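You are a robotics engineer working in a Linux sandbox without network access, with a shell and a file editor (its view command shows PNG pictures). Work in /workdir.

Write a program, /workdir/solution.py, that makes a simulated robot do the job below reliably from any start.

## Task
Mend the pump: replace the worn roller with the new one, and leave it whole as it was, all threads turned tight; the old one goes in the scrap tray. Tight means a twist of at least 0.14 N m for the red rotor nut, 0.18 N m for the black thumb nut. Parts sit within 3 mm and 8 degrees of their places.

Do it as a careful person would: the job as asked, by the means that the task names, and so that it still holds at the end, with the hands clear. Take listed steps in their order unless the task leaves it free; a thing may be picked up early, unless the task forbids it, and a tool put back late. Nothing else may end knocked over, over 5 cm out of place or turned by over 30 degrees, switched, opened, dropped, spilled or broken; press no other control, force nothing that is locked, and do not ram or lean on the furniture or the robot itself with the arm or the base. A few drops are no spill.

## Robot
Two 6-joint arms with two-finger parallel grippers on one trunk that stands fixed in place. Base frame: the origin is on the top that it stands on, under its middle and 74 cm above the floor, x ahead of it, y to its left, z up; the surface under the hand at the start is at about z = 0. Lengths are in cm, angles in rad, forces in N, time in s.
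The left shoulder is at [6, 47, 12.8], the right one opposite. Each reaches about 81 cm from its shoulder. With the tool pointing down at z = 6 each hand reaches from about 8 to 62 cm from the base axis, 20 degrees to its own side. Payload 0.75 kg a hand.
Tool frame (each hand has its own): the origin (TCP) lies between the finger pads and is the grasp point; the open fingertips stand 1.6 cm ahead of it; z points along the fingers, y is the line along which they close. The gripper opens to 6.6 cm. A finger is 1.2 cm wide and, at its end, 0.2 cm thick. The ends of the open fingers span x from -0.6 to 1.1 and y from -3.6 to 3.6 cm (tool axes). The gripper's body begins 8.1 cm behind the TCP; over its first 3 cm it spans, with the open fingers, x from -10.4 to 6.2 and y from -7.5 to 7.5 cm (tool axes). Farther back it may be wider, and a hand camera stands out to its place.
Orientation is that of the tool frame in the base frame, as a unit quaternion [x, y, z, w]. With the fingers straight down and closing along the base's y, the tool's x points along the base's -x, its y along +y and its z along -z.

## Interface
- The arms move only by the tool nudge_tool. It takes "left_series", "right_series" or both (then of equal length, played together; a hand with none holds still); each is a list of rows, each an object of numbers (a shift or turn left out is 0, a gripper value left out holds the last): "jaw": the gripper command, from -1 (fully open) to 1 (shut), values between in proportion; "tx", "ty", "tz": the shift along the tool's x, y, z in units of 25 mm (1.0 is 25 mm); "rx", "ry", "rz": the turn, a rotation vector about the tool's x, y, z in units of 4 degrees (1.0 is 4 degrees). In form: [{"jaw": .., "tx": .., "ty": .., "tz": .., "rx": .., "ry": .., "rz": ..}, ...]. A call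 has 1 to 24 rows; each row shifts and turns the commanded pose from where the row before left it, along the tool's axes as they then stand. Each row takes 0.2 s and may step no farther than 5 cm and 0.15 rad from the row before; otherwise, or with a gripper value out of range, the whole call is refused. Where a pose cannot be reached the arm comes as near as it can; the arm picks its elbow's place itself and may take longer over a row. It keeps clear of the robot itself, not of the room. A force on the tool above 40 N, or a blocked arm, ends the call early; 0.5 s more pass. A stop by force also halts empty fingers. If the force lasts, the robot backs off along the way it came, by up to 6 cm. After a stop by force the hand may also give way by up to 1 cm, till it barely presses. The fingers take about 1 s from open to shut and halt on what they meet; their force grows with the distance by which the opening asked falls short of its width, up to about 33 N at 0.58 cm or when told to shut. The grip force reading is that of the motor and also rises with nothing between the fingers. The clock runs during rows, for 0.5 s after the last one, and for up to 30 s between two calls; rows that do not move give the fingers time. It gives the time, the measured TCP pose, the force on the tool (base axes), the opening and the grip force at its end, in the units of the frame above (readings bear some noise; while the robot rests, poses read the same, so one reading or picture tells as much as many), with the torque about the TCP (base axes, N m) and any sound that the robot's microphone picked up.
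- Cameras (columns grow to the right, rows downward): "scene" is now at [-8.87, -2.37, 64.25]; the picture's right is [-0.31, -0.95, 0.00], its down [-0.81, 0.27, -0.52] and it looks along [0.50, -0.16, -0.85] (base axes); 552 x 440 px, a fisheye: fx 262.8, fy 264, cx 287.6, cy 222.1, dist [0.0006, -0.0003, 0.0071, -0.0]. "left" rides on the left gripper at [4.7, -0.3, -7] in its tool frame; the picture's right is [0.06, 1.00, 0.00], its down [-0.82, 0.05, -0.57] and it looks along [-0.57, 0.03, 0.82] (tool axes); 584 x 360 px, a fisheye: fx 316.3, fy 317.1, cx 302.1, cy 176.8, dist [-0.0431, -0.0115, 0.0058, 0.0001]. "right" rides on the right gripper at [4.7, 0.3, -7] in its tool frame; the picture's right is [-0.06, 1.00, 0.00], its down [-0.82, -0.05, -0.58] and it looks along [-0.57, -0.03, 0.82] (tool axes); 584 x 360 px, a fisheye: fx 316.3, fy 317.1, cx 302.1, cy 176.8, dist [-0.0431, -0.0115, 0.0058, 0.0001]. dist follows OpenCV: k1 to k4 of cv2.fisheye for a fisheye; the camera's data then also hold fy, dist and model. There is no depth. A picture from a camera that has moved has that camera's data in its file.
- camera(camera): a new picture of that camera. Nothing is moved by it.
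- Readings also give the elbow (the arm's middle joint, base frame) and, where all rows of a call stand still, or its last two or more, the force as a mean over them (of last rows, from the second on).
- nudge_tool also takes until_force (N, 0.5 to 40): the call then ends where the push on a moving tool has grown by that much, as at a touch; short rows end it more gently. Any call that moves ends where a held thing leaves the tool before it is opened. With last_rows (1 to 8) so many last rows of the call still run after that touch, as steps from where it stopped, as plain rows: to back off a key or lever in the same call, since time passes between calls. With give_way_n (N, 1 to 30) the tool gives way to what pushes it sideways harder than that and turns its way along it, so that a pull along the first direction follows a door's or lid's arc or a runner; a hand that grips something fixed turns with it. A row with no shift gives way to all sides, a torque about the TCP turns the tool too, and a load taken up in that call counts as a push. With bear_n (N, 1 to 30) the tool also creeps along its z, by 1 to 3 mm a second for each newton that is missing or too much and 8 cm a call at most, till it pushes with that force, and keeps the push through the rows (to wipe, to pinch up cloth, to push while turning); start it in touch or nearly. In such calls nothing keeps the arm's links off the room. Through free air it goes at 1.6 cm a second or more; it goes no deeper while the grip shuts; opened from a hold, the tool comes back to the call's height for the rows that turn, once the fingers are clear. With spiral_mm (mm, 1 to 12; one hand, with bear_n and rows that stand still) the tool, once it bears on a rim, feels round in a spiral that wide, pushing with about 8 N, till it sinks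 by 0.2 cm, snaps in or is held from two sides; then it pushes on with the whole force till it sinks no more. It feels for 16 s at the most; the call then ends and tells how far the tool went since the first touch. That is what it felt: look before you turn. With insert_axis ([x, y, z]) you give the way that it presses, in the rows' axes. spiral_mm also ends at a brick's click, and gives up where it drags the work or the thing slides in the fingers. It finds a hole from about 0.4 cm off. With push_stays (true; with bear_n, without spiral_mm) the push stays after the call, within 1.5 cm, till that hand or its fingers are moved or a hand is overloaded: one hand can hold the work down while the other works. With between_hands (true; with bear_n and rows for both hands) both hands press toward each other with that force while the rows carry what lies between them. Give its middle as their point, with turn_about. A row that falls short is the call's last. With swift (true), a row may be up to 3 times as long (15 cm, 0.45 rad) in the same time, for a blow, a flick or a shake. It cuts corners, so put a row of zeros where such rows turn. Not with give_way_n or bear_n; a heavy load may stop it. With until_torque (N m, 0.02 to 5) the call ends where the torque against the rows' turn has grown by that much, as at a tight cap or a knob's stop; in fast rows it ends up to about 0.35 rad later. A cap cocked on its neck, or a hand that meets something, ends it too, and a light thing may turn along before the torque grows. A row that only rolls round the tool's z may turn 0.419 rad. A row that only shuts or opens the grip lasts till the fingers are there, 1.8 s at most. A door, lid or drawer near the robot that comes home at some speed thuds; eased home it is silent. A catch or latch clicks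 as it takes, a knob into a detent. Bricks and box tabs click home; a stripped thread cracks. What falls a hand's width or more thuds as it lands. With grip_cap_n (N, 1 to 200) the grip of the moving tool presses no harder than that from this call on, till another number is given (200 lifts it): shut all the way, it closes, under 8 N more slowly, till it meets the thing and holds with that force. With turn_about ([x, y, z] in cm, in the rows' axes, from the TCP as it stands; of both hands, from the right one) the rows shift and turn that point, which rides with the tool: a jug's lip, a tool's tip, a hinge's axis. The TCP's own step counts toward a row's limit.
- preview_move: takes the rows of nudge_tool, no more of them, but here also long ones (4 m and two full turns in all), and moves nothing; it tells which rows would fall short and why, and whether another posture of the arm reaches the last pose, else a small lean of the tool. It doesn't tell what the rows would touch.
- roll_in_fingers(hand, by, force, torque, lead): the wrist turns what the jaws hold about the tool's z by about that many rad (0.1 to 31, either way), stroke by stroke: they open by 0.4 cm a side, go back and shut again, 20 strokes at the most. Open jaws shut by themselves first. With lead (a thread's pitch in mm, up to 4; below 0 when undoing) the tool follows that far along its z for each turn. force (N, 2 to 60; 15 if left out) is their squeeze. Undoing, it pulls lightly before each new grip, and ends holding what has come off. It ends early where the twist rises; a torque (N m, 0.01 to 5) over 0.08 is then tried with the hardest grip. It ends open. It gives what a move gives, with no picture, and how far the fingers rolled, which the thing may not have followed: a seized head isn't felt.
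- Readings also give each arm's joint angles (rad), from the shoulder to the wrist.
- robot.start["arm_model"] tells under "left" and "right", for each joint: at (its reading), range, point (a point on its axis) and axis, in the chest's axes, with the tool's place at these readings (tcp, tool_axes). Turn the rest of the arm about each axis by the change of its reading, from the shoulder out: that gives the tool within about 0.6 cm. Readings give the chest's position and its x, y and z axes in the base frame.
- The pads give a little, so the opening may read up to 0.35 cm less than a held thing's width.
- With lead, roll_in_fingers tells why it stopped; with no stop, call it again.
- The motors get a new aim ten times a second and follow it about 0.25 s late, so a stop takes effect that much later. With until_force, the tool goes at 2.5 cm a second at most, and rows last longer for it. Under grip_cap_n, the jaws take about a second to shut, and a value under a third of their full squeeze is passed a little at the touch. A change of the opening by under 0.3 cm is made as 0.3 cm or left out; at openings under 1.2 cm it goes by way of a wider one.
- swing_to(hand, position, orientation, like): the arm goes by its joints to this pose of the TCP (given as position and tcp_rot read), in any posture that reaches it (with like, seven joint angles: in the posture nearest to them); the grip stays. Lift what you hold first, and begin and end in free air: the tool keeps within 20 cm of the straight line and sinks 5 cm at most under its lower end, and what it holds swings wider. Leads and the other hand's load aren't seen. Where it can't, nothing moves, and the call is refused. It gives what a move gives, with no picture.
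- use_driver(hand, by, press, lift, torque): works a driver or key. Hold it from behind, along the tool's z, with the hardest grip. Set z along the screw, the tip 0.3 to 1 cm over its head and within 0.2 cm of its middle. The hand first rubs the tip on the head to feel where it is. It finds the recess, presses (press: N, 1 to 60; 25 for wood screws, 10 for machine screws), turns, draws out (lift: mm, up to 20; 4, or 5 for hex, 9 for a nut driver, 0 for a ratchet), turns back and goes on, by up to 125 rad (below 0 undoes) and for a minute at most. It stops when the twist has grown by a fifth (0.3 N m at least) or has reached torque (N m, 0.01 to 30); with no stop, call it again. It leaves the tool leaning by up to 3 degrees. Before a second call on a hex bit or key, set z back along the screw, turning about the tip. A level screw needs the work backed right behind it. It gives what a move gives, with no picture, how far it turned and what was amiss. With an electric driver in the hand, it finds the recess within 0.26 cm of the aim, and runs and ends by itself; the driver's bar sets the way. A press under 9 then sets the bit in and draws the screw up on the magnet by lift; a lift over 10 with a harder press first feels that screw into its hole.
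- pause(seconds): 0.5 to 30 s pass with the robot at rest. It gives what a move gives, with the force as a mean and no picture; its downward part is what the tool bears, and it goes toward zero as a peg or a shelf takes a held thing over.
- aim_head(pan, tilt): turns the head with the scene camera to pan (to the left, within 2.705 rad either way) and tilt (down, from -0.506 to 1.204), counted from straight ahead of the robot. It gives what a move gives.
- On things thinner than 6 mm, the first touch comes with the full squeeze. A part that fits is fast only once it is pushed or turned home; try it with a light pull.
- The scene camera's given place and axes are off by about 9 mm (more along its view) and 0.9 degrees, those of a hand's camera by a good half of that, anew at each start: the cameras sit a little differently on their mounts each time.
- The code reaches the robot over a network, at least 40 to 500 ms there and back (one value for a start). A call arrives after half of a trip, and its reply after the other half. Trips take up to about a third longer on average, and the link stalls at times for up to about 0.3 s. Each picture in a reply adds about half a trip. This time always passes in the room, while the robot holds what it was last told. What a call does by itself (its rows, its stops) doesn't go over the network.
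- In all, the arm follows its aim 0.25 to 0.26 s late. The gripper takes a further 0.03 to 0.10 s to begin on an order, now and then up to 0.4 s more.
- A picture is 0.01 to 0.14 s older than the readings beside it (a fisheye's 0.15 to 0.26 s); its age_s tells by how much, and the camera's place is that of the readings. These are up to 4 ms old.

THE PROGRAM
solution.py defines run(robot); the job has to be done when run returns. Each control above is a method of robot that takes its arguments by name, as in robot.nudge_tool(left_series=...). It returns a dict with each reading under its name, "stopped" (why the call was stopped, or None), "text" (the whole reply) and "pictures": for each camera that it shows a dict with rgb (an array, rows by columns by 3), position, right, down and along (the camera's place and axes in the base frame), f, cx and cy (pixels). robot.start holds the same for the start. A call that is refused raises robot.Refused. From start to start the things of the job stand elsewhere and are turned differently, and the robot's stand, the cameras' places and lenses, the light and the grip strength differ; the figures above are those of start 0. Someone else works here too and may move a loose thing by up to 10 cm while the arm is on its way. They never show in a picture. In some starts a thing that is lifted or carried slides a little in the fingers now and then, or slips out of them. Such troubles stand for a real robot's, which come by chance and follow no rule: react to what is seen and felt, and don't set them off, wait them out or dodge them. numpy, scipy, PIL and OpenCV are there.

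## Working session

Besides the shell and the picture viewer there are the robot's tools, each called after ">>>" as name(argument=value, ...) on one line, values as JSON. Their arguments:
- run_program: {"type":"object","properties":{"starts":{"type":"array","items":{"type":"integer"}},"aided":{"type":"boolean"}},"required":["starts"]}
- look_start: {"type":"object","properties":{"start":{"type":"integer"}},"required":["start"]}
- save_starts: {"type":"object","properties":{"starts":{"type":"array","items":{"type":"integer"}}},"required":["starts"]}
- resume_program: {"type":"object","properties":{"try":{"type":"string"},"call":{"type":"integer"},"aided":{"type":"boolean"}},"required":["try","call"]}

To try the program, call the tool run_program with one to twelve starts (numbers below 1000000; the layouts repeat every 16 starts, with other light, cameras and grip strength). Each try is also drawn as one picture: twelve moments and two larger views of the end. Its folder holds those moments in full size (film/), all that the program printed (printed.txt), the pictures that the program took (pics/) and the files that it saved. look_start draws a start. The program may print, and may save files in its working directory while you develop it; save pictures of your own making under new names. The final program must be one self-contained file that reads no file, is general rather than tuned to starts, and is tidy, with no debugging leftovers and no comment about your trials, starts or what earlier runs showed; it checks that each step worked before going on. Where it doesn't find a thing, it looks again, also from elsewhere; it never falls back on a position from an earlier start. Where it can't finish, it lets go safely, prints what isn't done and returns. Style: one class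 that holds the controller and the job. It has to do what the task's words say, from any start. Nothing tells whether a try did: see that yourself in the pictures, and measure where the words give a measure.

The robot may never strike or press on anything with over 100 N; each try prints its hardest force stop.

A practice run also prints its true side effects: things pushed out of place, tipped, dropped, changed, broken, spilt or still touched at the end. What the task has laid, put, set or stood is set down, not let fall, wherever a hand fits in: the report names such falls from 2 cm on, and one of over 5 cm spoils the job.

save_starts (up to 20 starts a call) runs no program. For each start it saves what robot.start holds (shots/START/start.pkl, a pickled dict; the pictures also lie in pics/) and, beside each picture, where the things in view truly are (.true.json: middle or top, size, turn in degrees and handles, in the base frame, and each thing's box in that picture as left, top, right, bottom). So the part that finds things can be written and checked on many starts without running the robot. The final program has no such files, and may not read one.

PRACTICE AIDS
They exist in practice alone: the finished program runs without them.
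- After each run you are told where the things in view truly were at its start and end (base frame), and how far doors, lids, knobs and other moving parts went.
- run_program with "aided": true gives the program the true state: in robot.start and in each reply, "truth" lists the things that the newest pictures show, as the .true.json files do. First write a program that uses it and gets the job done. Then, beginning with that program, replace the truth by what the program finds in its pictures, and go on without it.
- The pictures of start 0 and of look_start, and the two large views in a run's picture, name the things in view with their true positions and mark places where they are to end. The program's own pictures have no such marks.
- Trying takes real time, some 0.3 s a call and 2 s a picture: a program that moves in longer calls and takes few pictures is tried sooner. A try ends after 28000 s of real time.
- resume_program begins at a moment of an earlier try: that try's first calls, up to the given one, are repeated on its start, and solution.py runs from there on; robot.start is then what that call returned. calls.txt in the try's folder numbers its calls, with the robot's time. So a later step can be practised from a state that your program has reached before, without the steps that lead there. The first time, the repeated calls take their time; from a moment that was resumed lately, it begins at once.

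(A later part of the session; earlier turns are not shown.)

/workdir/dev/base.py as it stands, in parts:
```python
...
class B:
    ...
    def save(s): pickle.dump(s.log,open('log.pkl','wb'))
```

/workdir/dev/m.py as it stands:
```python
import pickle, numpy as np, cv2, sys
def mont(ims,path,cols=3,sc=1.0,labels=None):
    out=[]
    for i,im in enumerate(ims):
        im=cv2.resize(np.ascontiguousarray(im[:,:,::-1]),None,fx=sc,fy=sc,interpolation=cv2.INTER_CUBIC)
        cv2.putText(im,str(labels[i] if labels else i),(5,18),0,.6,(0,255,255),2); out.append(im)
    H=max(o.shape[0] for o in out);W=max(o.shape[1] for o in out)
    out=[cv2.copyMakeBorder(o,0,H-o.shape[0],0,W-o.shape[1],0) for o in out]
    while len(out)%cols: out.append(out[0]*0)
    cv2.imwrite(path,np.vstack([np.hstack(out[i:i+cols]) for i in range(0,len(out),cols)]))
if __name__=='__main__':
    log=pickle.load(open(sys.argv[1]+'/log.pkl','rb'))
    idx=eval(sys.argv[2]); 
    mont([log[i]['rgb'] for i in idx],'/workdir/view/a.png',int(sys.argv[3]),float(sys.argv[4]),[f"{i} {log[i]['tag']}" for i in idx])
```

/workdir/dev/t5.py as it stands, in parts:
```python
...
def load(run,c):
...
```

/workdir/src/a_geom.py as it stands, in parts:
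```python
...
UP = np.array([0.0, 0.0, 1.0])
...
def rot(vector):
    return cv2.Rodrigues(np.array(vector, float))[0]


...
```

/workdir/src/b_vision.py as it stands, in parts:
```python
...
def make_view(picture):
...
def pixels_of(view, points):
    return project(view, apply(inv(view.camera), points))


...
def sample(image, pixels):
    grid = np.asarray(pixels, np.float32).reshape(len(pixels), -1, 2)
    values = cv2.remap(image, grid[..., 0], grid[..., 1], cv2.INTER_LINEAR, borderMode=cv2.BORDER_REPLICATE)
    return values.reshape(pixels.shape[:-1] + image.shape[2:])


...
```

>>> resume_program(try="009_start1", call=341, aided=true)

```text
start 1: the program ran to its end; ended at 750 s after 105 calls; force stops 0; side effects: none; picture: runs/010_start1/film.png
truly, at the start (base frame, cm): steel rotor middle [29.7, -7.0, 7.3], turned -90.0 degrees; roller middle [8.6, -7.2, 1.1], turned -86.0 degrees; blue rotor disc middle [29.7, -7.0, 8.9], turned -90.0 degrees; amber pump guard middle [29.7, -7.0, 11.7], turned -90.0 degrees; black thumb nut middle [29.7, -1.0, 13.0], turned -90.0 degrees; black thumb nut middle [29.7, -13.0, 13.0], turned -90.0 degrees; worn roller middle [27.8, -7.0, 7.3], turned -90.0 degrees; scrap tray top [31.8, -25.9, 0.4], turned -110.0 degrees; yellow piston middle [32.2, 39.8, 4.0], turned 90.0 degrees; filling nozzle middle [27.2, 39.8, 3.4], turned 90.0 degrees; red piston middle [32.2, 35.0, 4.0], turned 90.0 degrees; filling nozzle middle [27.2, 35.0, 3.4], turned 90.0 degrees; scrap tray middle [31.8, -25.9, 1.4], turned -110.0 degrees; green piston middle [32.2, 30.2, 4.0], turned 90.0 degrees; filling nozzle middle [27.2, 30.2, 3.4], turned 90.0 degrees; purple nozzle cap middle [19.7, 46.0, 0.8],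 turned 90.0 degrees
truly, at the end (base frame, cm): steel rotor middle [29.7, -7.0, 7.3], turned -90.0 degrees; roller middle [27.8, -6.9, 7.3], turned -76.0 degrees; roller middle [29.7, -8.9, 7.3], turned -93.0 degrees; roller middle [31.6, -7.0, 7.3], turned -90.0 degrees; roller middle [29.8, -5.1, 7.3], turned -93.0 degrees; blue rotor disc middle [21.1, -30.0, 0.4], turned -90.0 degrees; amber pump guard middle [17.2, -0.9, 0.4], turned -92.0 degrees; red rotor nut middle [13.3, -22.7, 0.9], turned -167.0 degrees; black thumb nut middle [15.7, -15.0, 0.9], turned -167.0 degrees; black thumb nut middle [19.8, -19.4, 0.9], turned -165.0 degrees; worn roller middle [31.0, -26.1, 1.3], turned -89.0 degrees; scrap tray top [31.8, -25.9, 0.4], turned -110.0 degrees; scrap tray middle [31.8, -25.9, 1.4], turned -110.0 degrees; filling nozzle middle [27.2, 30.2, 3.4], turned 90.0 degrees; filling nozzle middle [27.2, 35.0, 3.4], turned 90.0 degrees; green piston middle [32.2, 30.2, 4.0], turned 90.0 degrees
```

```bash
cd /workdir; grep -v "local\|learn\|trim\|{} t" runs/010*/out.txt | cut -c1-250;python3 - <<'E'
import pickle
log=pickle.load(open('runs/010_start1/log.pkl','rb'))
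print([(i,e['tag']) for i,e in enumerate(log) if i==0 or log[i-1]['tag']!=e['tag']],len(log))
E
```

```text
[346] laid at [ -9.   -22.83   1.95]
[353]    TRUE blue rotor disc [ -8.6 -23.    0.4] yaw -90.0 tilt 0 [5.4, 5.4, 0.8] [0.0, 0.8]
[379]   > nudge_tool right {'grip_cap_n': 20} t 654.3 at [-1.71 -0.1   8.35] F [-1.4, -3.0, 2.7] Tz 0.02 w 1.62 17.7  
[383]    TRUE worn roller [-2.  -0.2 11. ] yaw -89.0 tilt 0 [1.7, 1.7, 2.2] [9.9, 12.2]
[386] TRIAL worn [0, 0] 0 hover [-0.3  0.4 29.8] end [ 0.3 -0.2 -0.6] [ 0.1 -0.   0.3] [-0.9, 2.3, 13.3]
[387]    TRUE worn roller [-1.9 -0.1  7.3] yaw -89.0 tilt 1 [1.7, 1.7, 2.2] [6.2, 8.4]
[393] TRIAL worn [-0.12, 0] 0 hover [-1.2  0.6 29.6] end [-0.7 -0.4 -0.8] [-0.1  0.2  0. ] [1.1, 1.5, 11.9]
[394]    TRUE worn roller [-2.  -0.1  7.3] yaw -90.0 tilt 0 [1.7, 1.7, 2.2] [6.2, 8.4]
[398] TRIAL worn [0, 0.2] 0 hover [-0.   1.7 31.1] end [ 0.1  1.7 -2.5] [-0.   0.1 -0. ] [2.6, 3.0, 10.5]
[399]    TRUE worn roller [-1.9  0.1  7.8] yaw -87.0 tilt 2 [1.7, 1.7, 2.2] [6.6, 8.9]
[405] TRIAL worn [-0.3, 0] 0 hover [-2.  -0.3 31.1] end [-4.8 -0.6 -5.4] [-0.   0.3  0.3] [-1.3, -1.7, 4.5]
[406]    TRUE worn roller [-3.3 -0.2  8.3] yaw -89.0 tilt 84 [1.7, 1.7, 2.2] [7.2, 9.4]
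[412] laid at [  1.92 -18.98   3.04]
[419]    TRUE worn roller [  1.3 -19.1   1.3] yaw -89.0 tilt 90 [1.7, 1.7, 2.2] [0.1, 2.4]
[422] CHECKPOINT c after call 422
[431]   > nudge_tool right {'grip_cap_n': 20} t 729.0 at [-20.86  -0.22   2.45] F [-0.3, -3.2, 3.7] Tz 0.03 w 1.6 19.3  
[439] TRIAL roller [0, 0] 0 hover [ 0.2 -0.3 31.5] end [ 0.8 -0.  -1.6] [ 0.2  0.  -0.2] [1.8, 1.7, 16.5]
[440]    TRUE roller [-1.9  0.   7.3] yaw -75.0 tilt 0 [1.7, 1.7, 2.2] [6.2, 8.4]
[440]    TRUE roller [ 0.  -1.9  7.3] yaw -94.0 tilt 0 [1.7, 1.7, 2.2] [6.2, 8.4]
[440]    TRUE roller [1.8 0.1 7.3] yaw -89.0 tilt 0 [1.7, 1.7, 2.2] [6.2, 8.4]
[440]    TRUE roller [-0.1  1.9  7.3] yaw -89.0 tilt 0 [1.7, 1.7, 2.2] [6.2, 8.4]
[440]    TRUE worn roller [  1.3 -19.1   1.3] yaw -89.0 tilt 90 [1.7, 1.7, 2.2] [0.1, 2.4]
[446]    TRUE steel rotor [0.  0.  7.3] yaw -90.0 tilt 0 [5.6, 5.6, 3.7] [5.4, 9.1]
[446]    TRUE blue rotor disc [ -8.6 -23.    0.4] yaw -90.0 tilt 0 [5.4, 5.4, 0.8] [0.0, 0.8]
[446] CHECKPOINT d after call 446
[446] CHECKPOINT end after call 446
[446] errors [30.29 -6.41  0.01] [0. 0. 0. 0. 0. 0. 0. 0.] [0. 0. 0.] [-1.17  0.13 -0.1   4.56 -1.65 -2.19 -0.02  0.02] [ 0.13  0.   -0.21] leads [[[-4, -36, -10, -4, -6, -5], [3, 2, 4, 4, 7, 5]], [[-2, -36, -13, -3, -9, -6], [2, -3, 6, 4, -1, 0]]]
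[(0, 'disc'), (4, 'inner'), (10, 'roller'), (18, 'empty'), (19, 'new'), (26, 'disc')] 27
```

```bash
cd /workdir; python3 dev/m.py runs/010_start1 "[4,5,6,9,10,12,13,18,19,22,24,25]" 3 1.1
```

```text
(no output)
```

View /workdir/view/a.png

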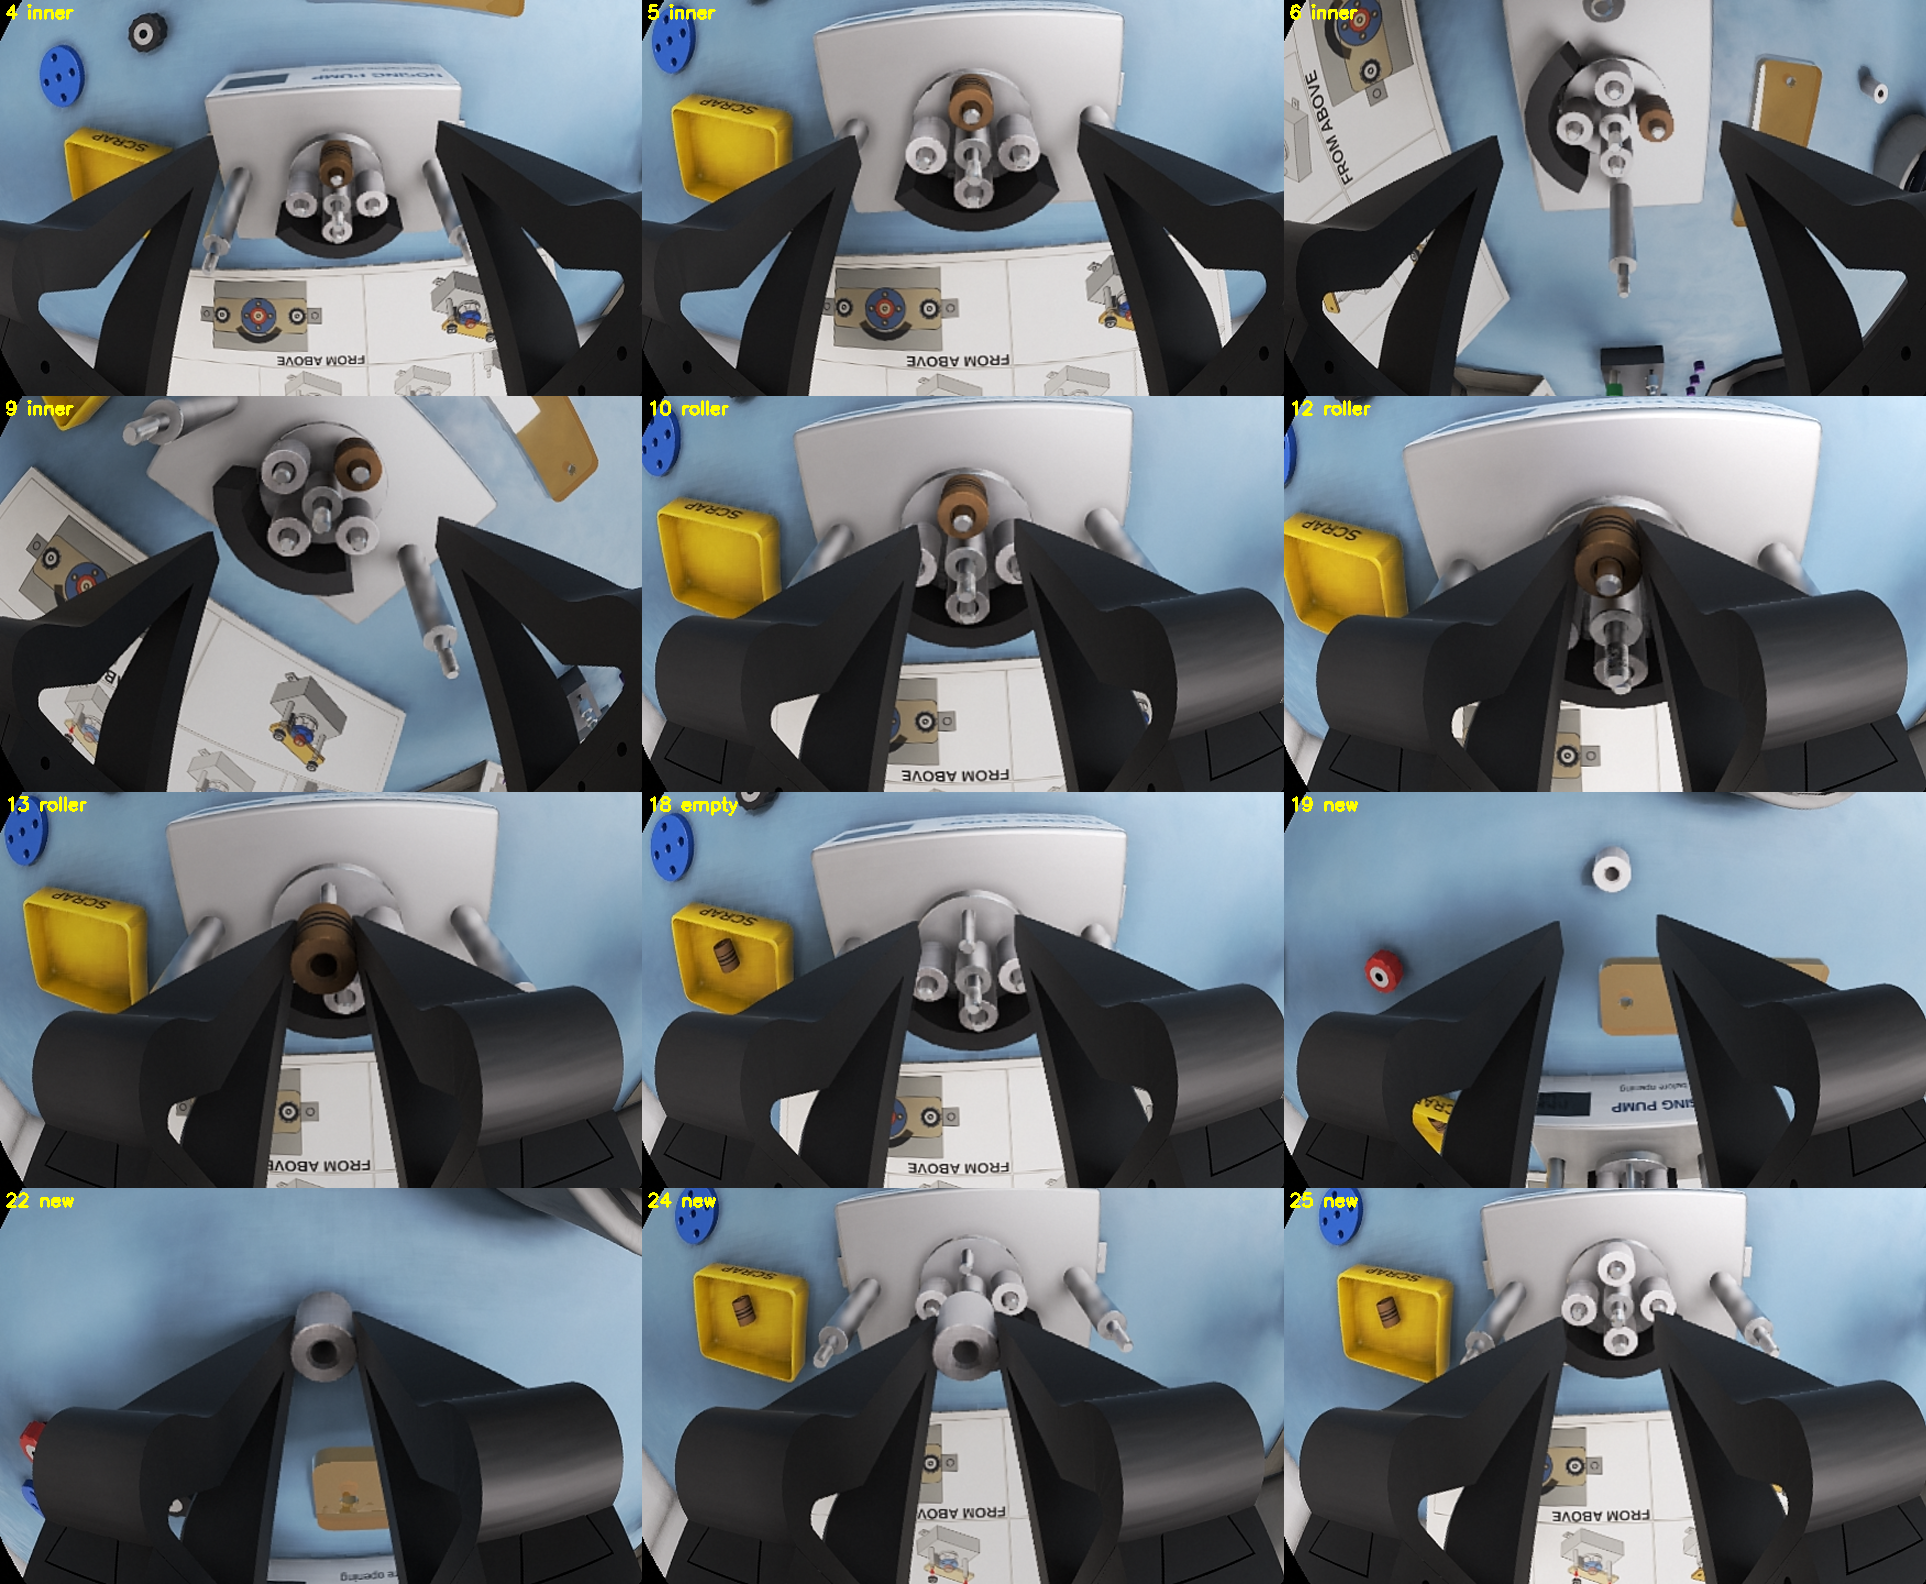

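```bash
cd /workdir
cat > dev/ov.py <<'E'
import pickle,sys,glob,os,numpy as np,cv2
for f in sorted(glob.glob('/workdir/src/[a-z]_*.py')): exec(compile(open(f).read(),f,'exec'),globals())
sys.path.insert(0,'/workdir/dev'); from m import mont
np.set_printoptions(precision=2,suppress=True,linewidth=200)
_L={}
def LOG(run):
    if run not in _L: _L[run]=pickle.load(open(glob.glob(f'/workdir/runs/{run}*')[0]+'/log.pkl','rb'))
    return _L[run]
def V(run,i):
    e=LOG(run)[i]; v=make_view(e['pic']); v.camera=e['camera']; v.tool=e['tool']; v.hand=e['hand']; v.e=e; v.raw=e['rgb']
    v.hidden=np.unpackbits(e['hidden'])[:v.hidden.size].reshape(v.hidden.shape)*255
    if v.hand!='scene': v.opening=e['reading'][v.hand+'_gripper_width']
    return v
def circ(c,r,n=40,a0=0,a1=2*np.pi):
    a=np.linspace(a0,a1,n); return np.c_[c[0]+r*np.cos(a),c[1]+r*np.sin(a),c[2]+0*a]
def crop(v,centre,half,sc,curves=(),pts=(),gain=1):
    c=np.round(pixels_of(v,np.array([centre],float))[0]).astype(int) if len(centre)==3 else np.array(centre,int)
    M=np.array([[sc,0,-(c[0]-half)*sc],[0,sc,-(c[1]-half)*sc]],float)
    im=cv2.warpAffine(np.clip(v.raw*float(gain),0,255).astype(np.uint8),M,(2*half*sc,2*half*sc),flags=cv2.INTER_CUBIC)
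    for cu in curves:
        for p in pixels_of(v,cu)*sc+M[:,2]: cv2.circle(im,tuple(np.round(p).astype(int).tolist()),1,(0,255,0),-1)
    for P,col in pts:
        for p in P*sc+M[:,2]: cv2.circle(im,tuple(np.round(p).astype(int).tolist()),1,col,-1)
    return im
E
cat > dev/t8.py <<'E'
from ov import *
post=[circ((0,s*6,z),r,20) for s in(-1,1) for z,r in((11.3,.6),(13.0,.25),(11.3,.3),(5,.6))]
pins=[circ((1.9*np.cos(a),1.9*np.sin(a),z),r,20) for a in np.arange(4)*np.pi/2 for z,r in((9.1,.2),(8.4,.85))]
ctr=[circ((0,0,10.2),.25,20),circ((0,0,8.5),.7,20),circ((0,0,6.2),2.8,60)]
race=[circ((0,0,z),r,30,-1.05,1.05) for z in(8.4,) for r in(3.0,4.0)]
ims=[crop(V('008',19),(0,-6,12),60,4,post),crop(V('008',19),(0,6,12),60,4,post),crop(V('010',9),(0,6,12),60,4,post),crop(V('008',19),(0,0,9.3),80,3,ctr[:1]+pins[::2]+[circ((0,0,9.3),2.7,60)]),
 crop(V('010',5),(0,0,8),80,3,pins+ctr+race),crop(V('010',6),(0,0,8),80,3,pins+ctr+race),crop(V('010',9),(0,0,8),80,3,pins+ctr+race),crop(V('010',18),(0,0,8),80,3,pins+ctr+race),
 crop(V('007',53),(0,0,10),40,6,[circ((0,0,z),r) for z,r in((11.1,1.4),(9.7,1.4),(11.1,.8))]),crop(V('007',47),(0,0,10),40,6,[circ((0,0,z),r) for z,r in((11.1,1.4),(9.7,1.4),(11.1,.8))]),crop(V('008',19),(25,130),40,6,gain=1.3),crop(V('007',39),(300,280),40,6)]
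mont(ims,'/workdir/view/a.png',4,1)
E
cd dev; python3 t8.py
```

```text
(no output)
```

View /workdir/view/a.png

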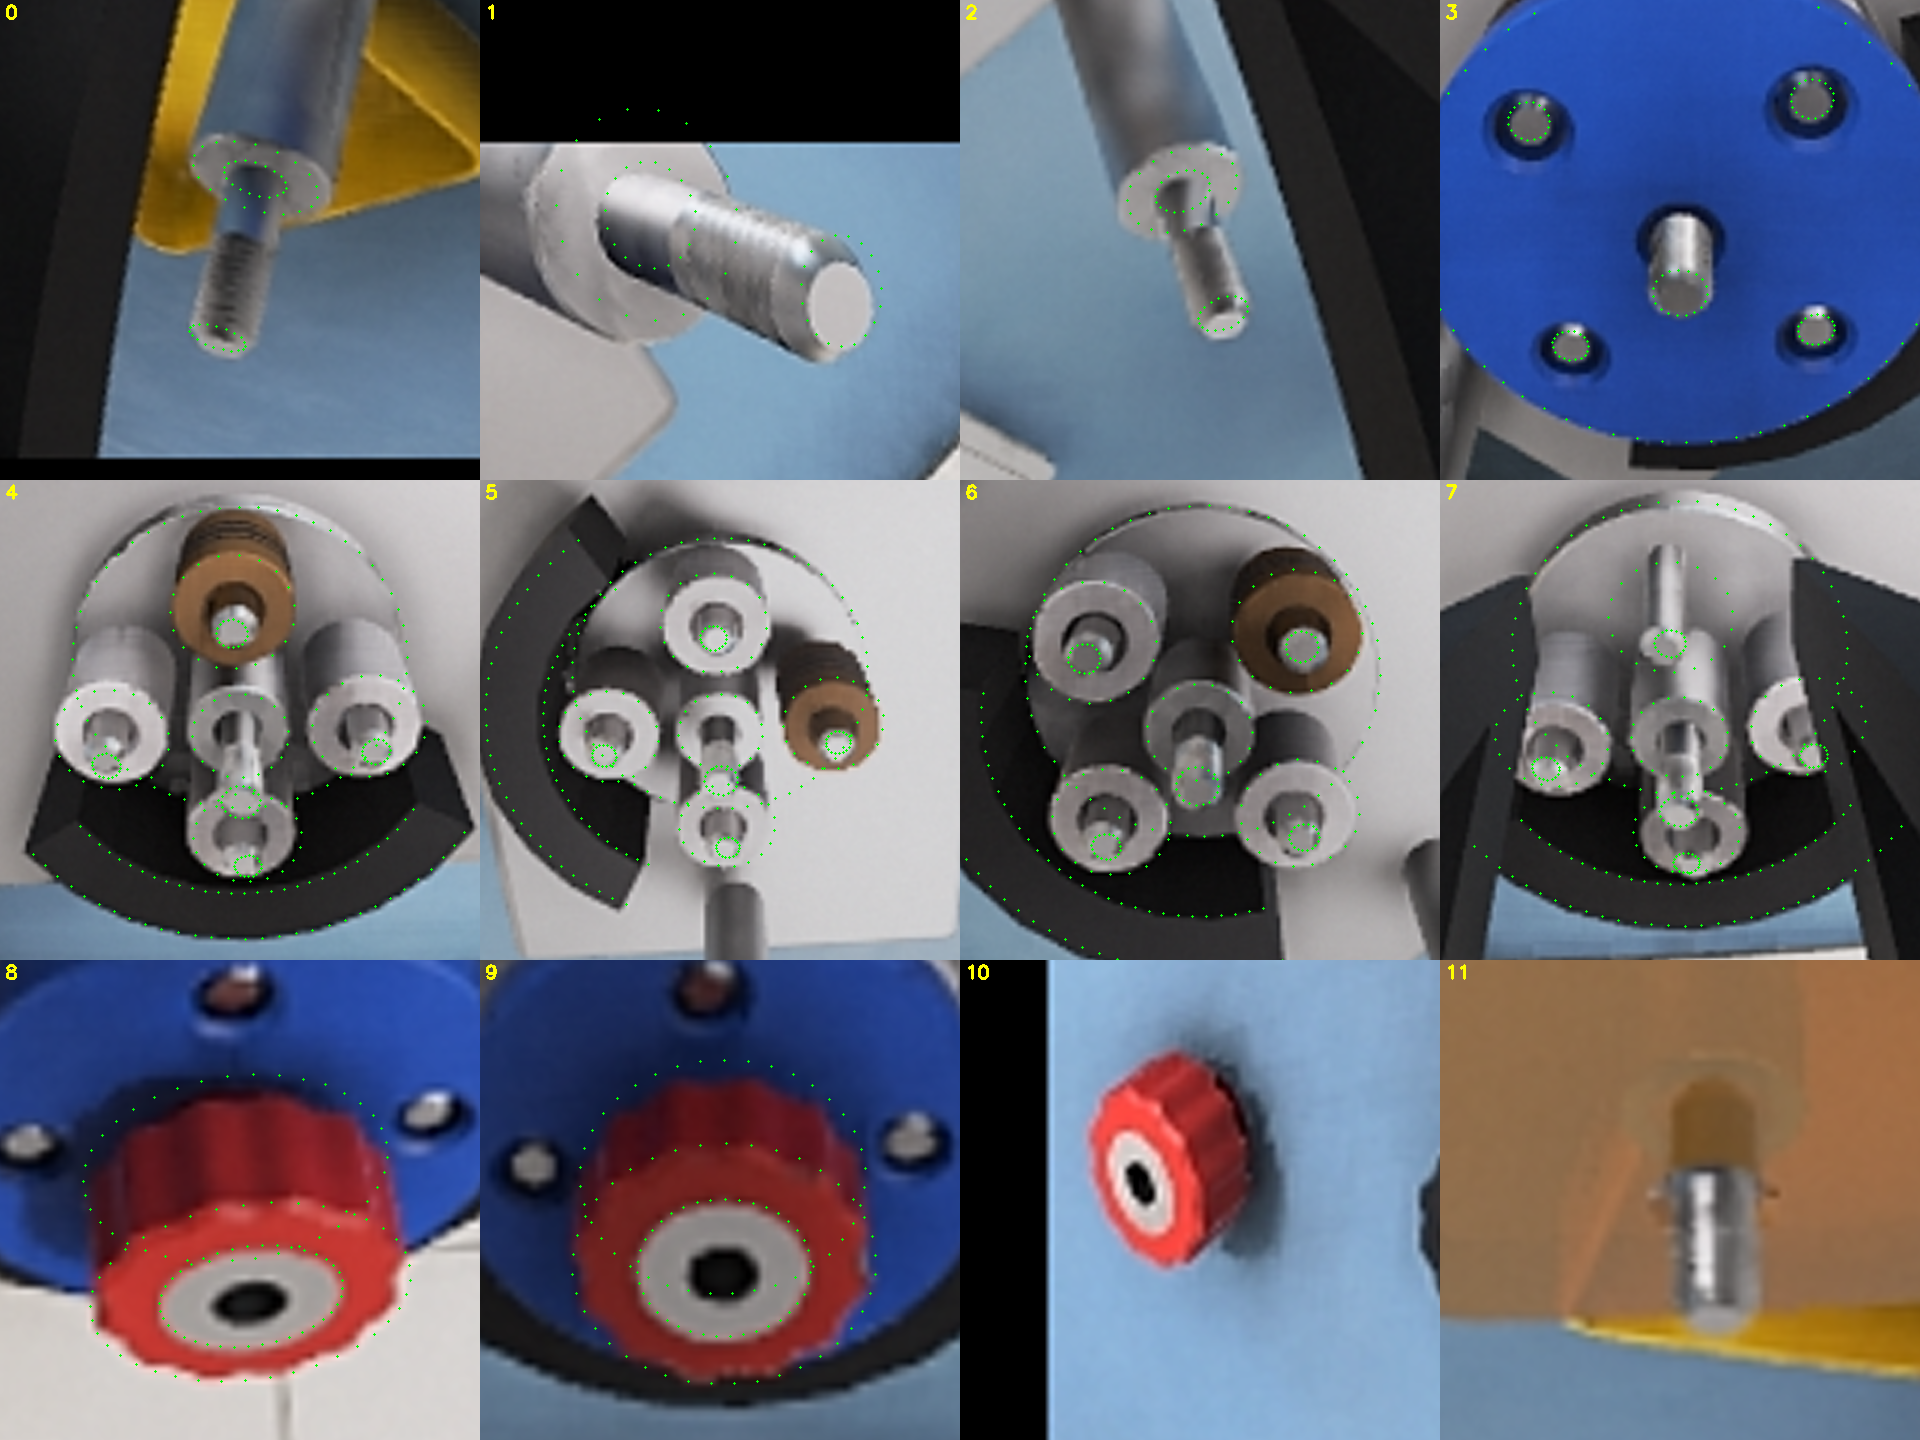

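```bash
cd /workdir; ls runs/010_start1/film; python3 -c "
from PIL import Image
im=Image.open('runs/010_start1/film.png'); print(im.size); w,h=im.size
im.crop((0,int(h*.55),w,h)).save('view/a.png')"
```

```text
00_516s.png
01_543s.png
02_586s.png
03_638s.png
04_657s.png
05_664s.png
06_675s.png
07_684s.png
08_696s.png
09_742s.png
10_750s.png
11_750s.png
(1280, 1000)
```

View /workdir/view/a.png

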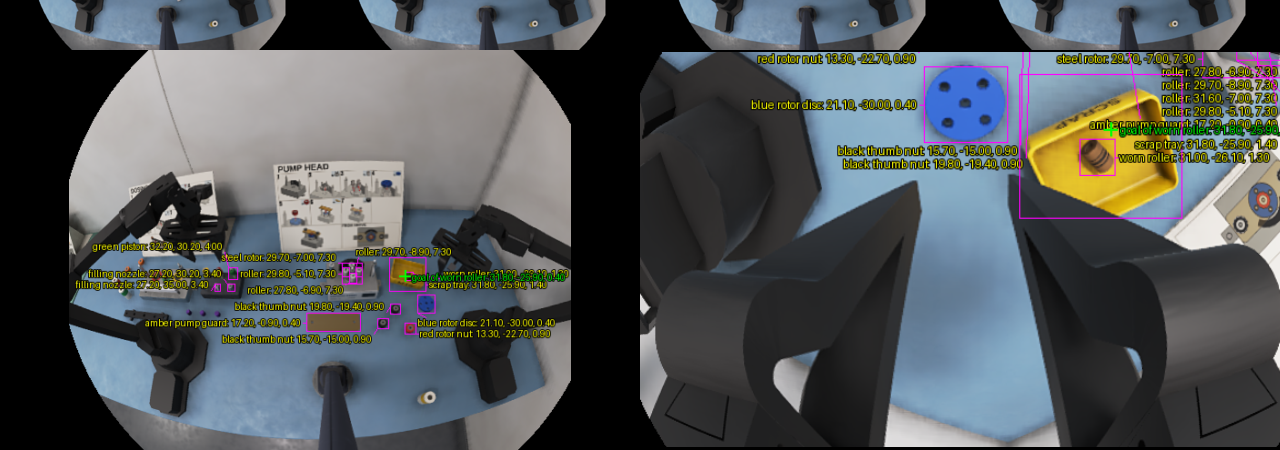

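```bash
cd /workdir/dev; cat >> ov.py <<'E'
import json
def S(i,cam='scene'):
    s=pickle.load(open(f'/workdir/shots/{i}/start.pkl','rb')); v=make_view(s['pictures'][cam]); v.camera=v.given; v.raw=s['pictures'][cam]['rgb']; v.start=s; v.hand=cam; v.T={}
    for f in glob.glob(f'/workdir/shots/{i}/pics/*.true.json'):
        d=json.load(open(f)); d=d['things'] if isinstance(d,dict) and 'things' in d else d
        for t in d:
            if 'centre' in t and not (t['name']=='roller' and t['centre'][2]>3): v.T[t['name']]=t
    return v
E
cat > t9.py <<'E'
from ov import *
ims=[]
for i in (2,4,6,9,12,15):
    v=S(i); t=v.T['leaflet']; R=rot(UP*np.radians(t['yaw']+90)); c=np.r_[t['centre'][:2],0]
    cur=[np.array([[x,y,z] for y in np.linspace(-21,21,30)])@R.T+c for x,z in((-9.65,0),(9.65,26.5),(0,26.5))]
    ims.append(crop(v,c+[0,0,10],140,2,cur)); print(i,v.start['head pan, tilt'],t['size'])
mont(ims,'/workdir/view/a.png',3,1)
for i in range(16):
    v=S(i); out=[]
    g=np.array(v.T['amber pump guard']['centre'])
    for n,p in (('bench',g*[1,1,0]+[-12,12,0]),('guard',g+[0,3,.4]),('tray',v.T['scrap tray']['centre']),('steel',g*[1,1,0]+[-4.5,0,5])):
        c=sample(v.rgb,pixels_of(v,np.array([p],float)))[0]; out.append(f'{n} {c.astype(int)} {(c[2]-c[0])/(c.sum()+30):.2f} {(c[0]-c[1])/(c.sum()+30):.2f}')
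    print(i,' | '.join(out))
E
python3 t9.py
```

```text
2 [-0.452, 0.689] [42.0, 19.3, 26.5]
4 [0.387, 1.201] [42.0, 19.3, 26.5]
6 [-0.202, 0.801] [42.0, 19.3, 26.5]
9 [-0.164, 1.173] [42.0, 19.3, 26.5]
12 [-0.744, 1.201] [42.0, 19.3, 26.5]
15 [0.211, 0.846] [42.0, 19.3, 26.5]
0 bench [ 88 109 129] 0.11 -0.06 | guard [98 73 45] -0.22 0.10 | tray [155 113  16] -0.44 0.13 | steel [95 92 92] -0.01 0.01
1 bench [ 97 122 134] 0.09 -0.06 | guard [105  78  44] -0.24 0.10 | tray [167 123  17] -0.44 0.13 | steel [95 93 84] -0.04 0.01
2 bench [101 128 157] 0.14 -0.07 | guard [125  90  57] -0.23 0.12 | tray [175 129  23] -0.42 0.13 | steel [90 90 89] -0.00 0.00
3 bench [128 154 178] 0.10 -0.05 | guard [138 100  60] -0.23 0.11 | tray [217 164  29] -0.42 0.12 | steel [120 113 108] -0.03 0.02
4 bench [ 91 133 180] 0.21 -0.10 | guard [100  88  64] -0.13 0.04 | tray [175 149  26] -0.39 0.07 | steel [118 137 154] 0.08 -0.04
5 bench [116 143 176] 0.13 -0.06 | guard [129  93  60] -0.22 0.11 | tray [209 161  28] -0.42 0.11 | steel [118 113 117] -0.00 0.01
6 bench [ 94 112 126] 0.09 -0.05 | guard [104  72  42] -0.24 0.13 | tray [169 116  15] -0.46 0.16 | steel [92 85 81] -0.04 0.02
7 bench [112 132 151] 0.09 -0.05 | guard [121  85  51] -0.24 0.12 | tray [184 131  17] -0.46 0.15 | steel [161 152 146] -0.03 0.02
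8 bench [ 87 106 116] 0.09 -0.06 | guard [96 68 39] -0.25 0.12 | tray [153 107  11] -0.47 0.15 | steel [117 115 110] -0.02 0.00
9 bench [108 127 141] 0.08 -0.05 | guard [115  81  47] -0.25 0.12 | tray [197 136  18] -0.47 0.16 | steel [141 133 125] -0.04 0.02
10 bench [ 96 118 146] 0.13 -0.06 | guard [105  76  49] -0.22 0.11 | tray [159 114  19] -0.43 0.14 | steel [94 90 90] -0.01 0.01
11 bench [ 85 103 120] 0.10 -0.05 | guard [116  80  47] -0.25 0.13 | tray [170 120  19] -0.45 0.15 | steel [94 89 87] -0.02 0.02
12 bench [ 93 119 143] 0.13 -0.07 | guard [99 75 48] -0.20 0.09 | tray [171 126  19] -0.44 0.13 | steel [135 137 143] 0.02 -0.00
13 bench [ 87 107 129] 0.12 -0.06 | guard [96 71 44] -0.21 0.10 | tray [174 130  25] -0.42 0.12 | steel [81 77 76] -0.02 0.01
14 bench [121 143 166] 0.10 -0.05 | guard [138  96  59] -0.24 0.13 | tray [207 147  23] -0.45 0.15 | steel [133 132 135] 0.00 0.00
15 bench [ 93 114 148] 0.14 -0.05 | guard [109  77  49] -0.22 0.12 | tray [147 104  19] -0.43 0.14 | steel [141 140 152] 0.02 0.00
```

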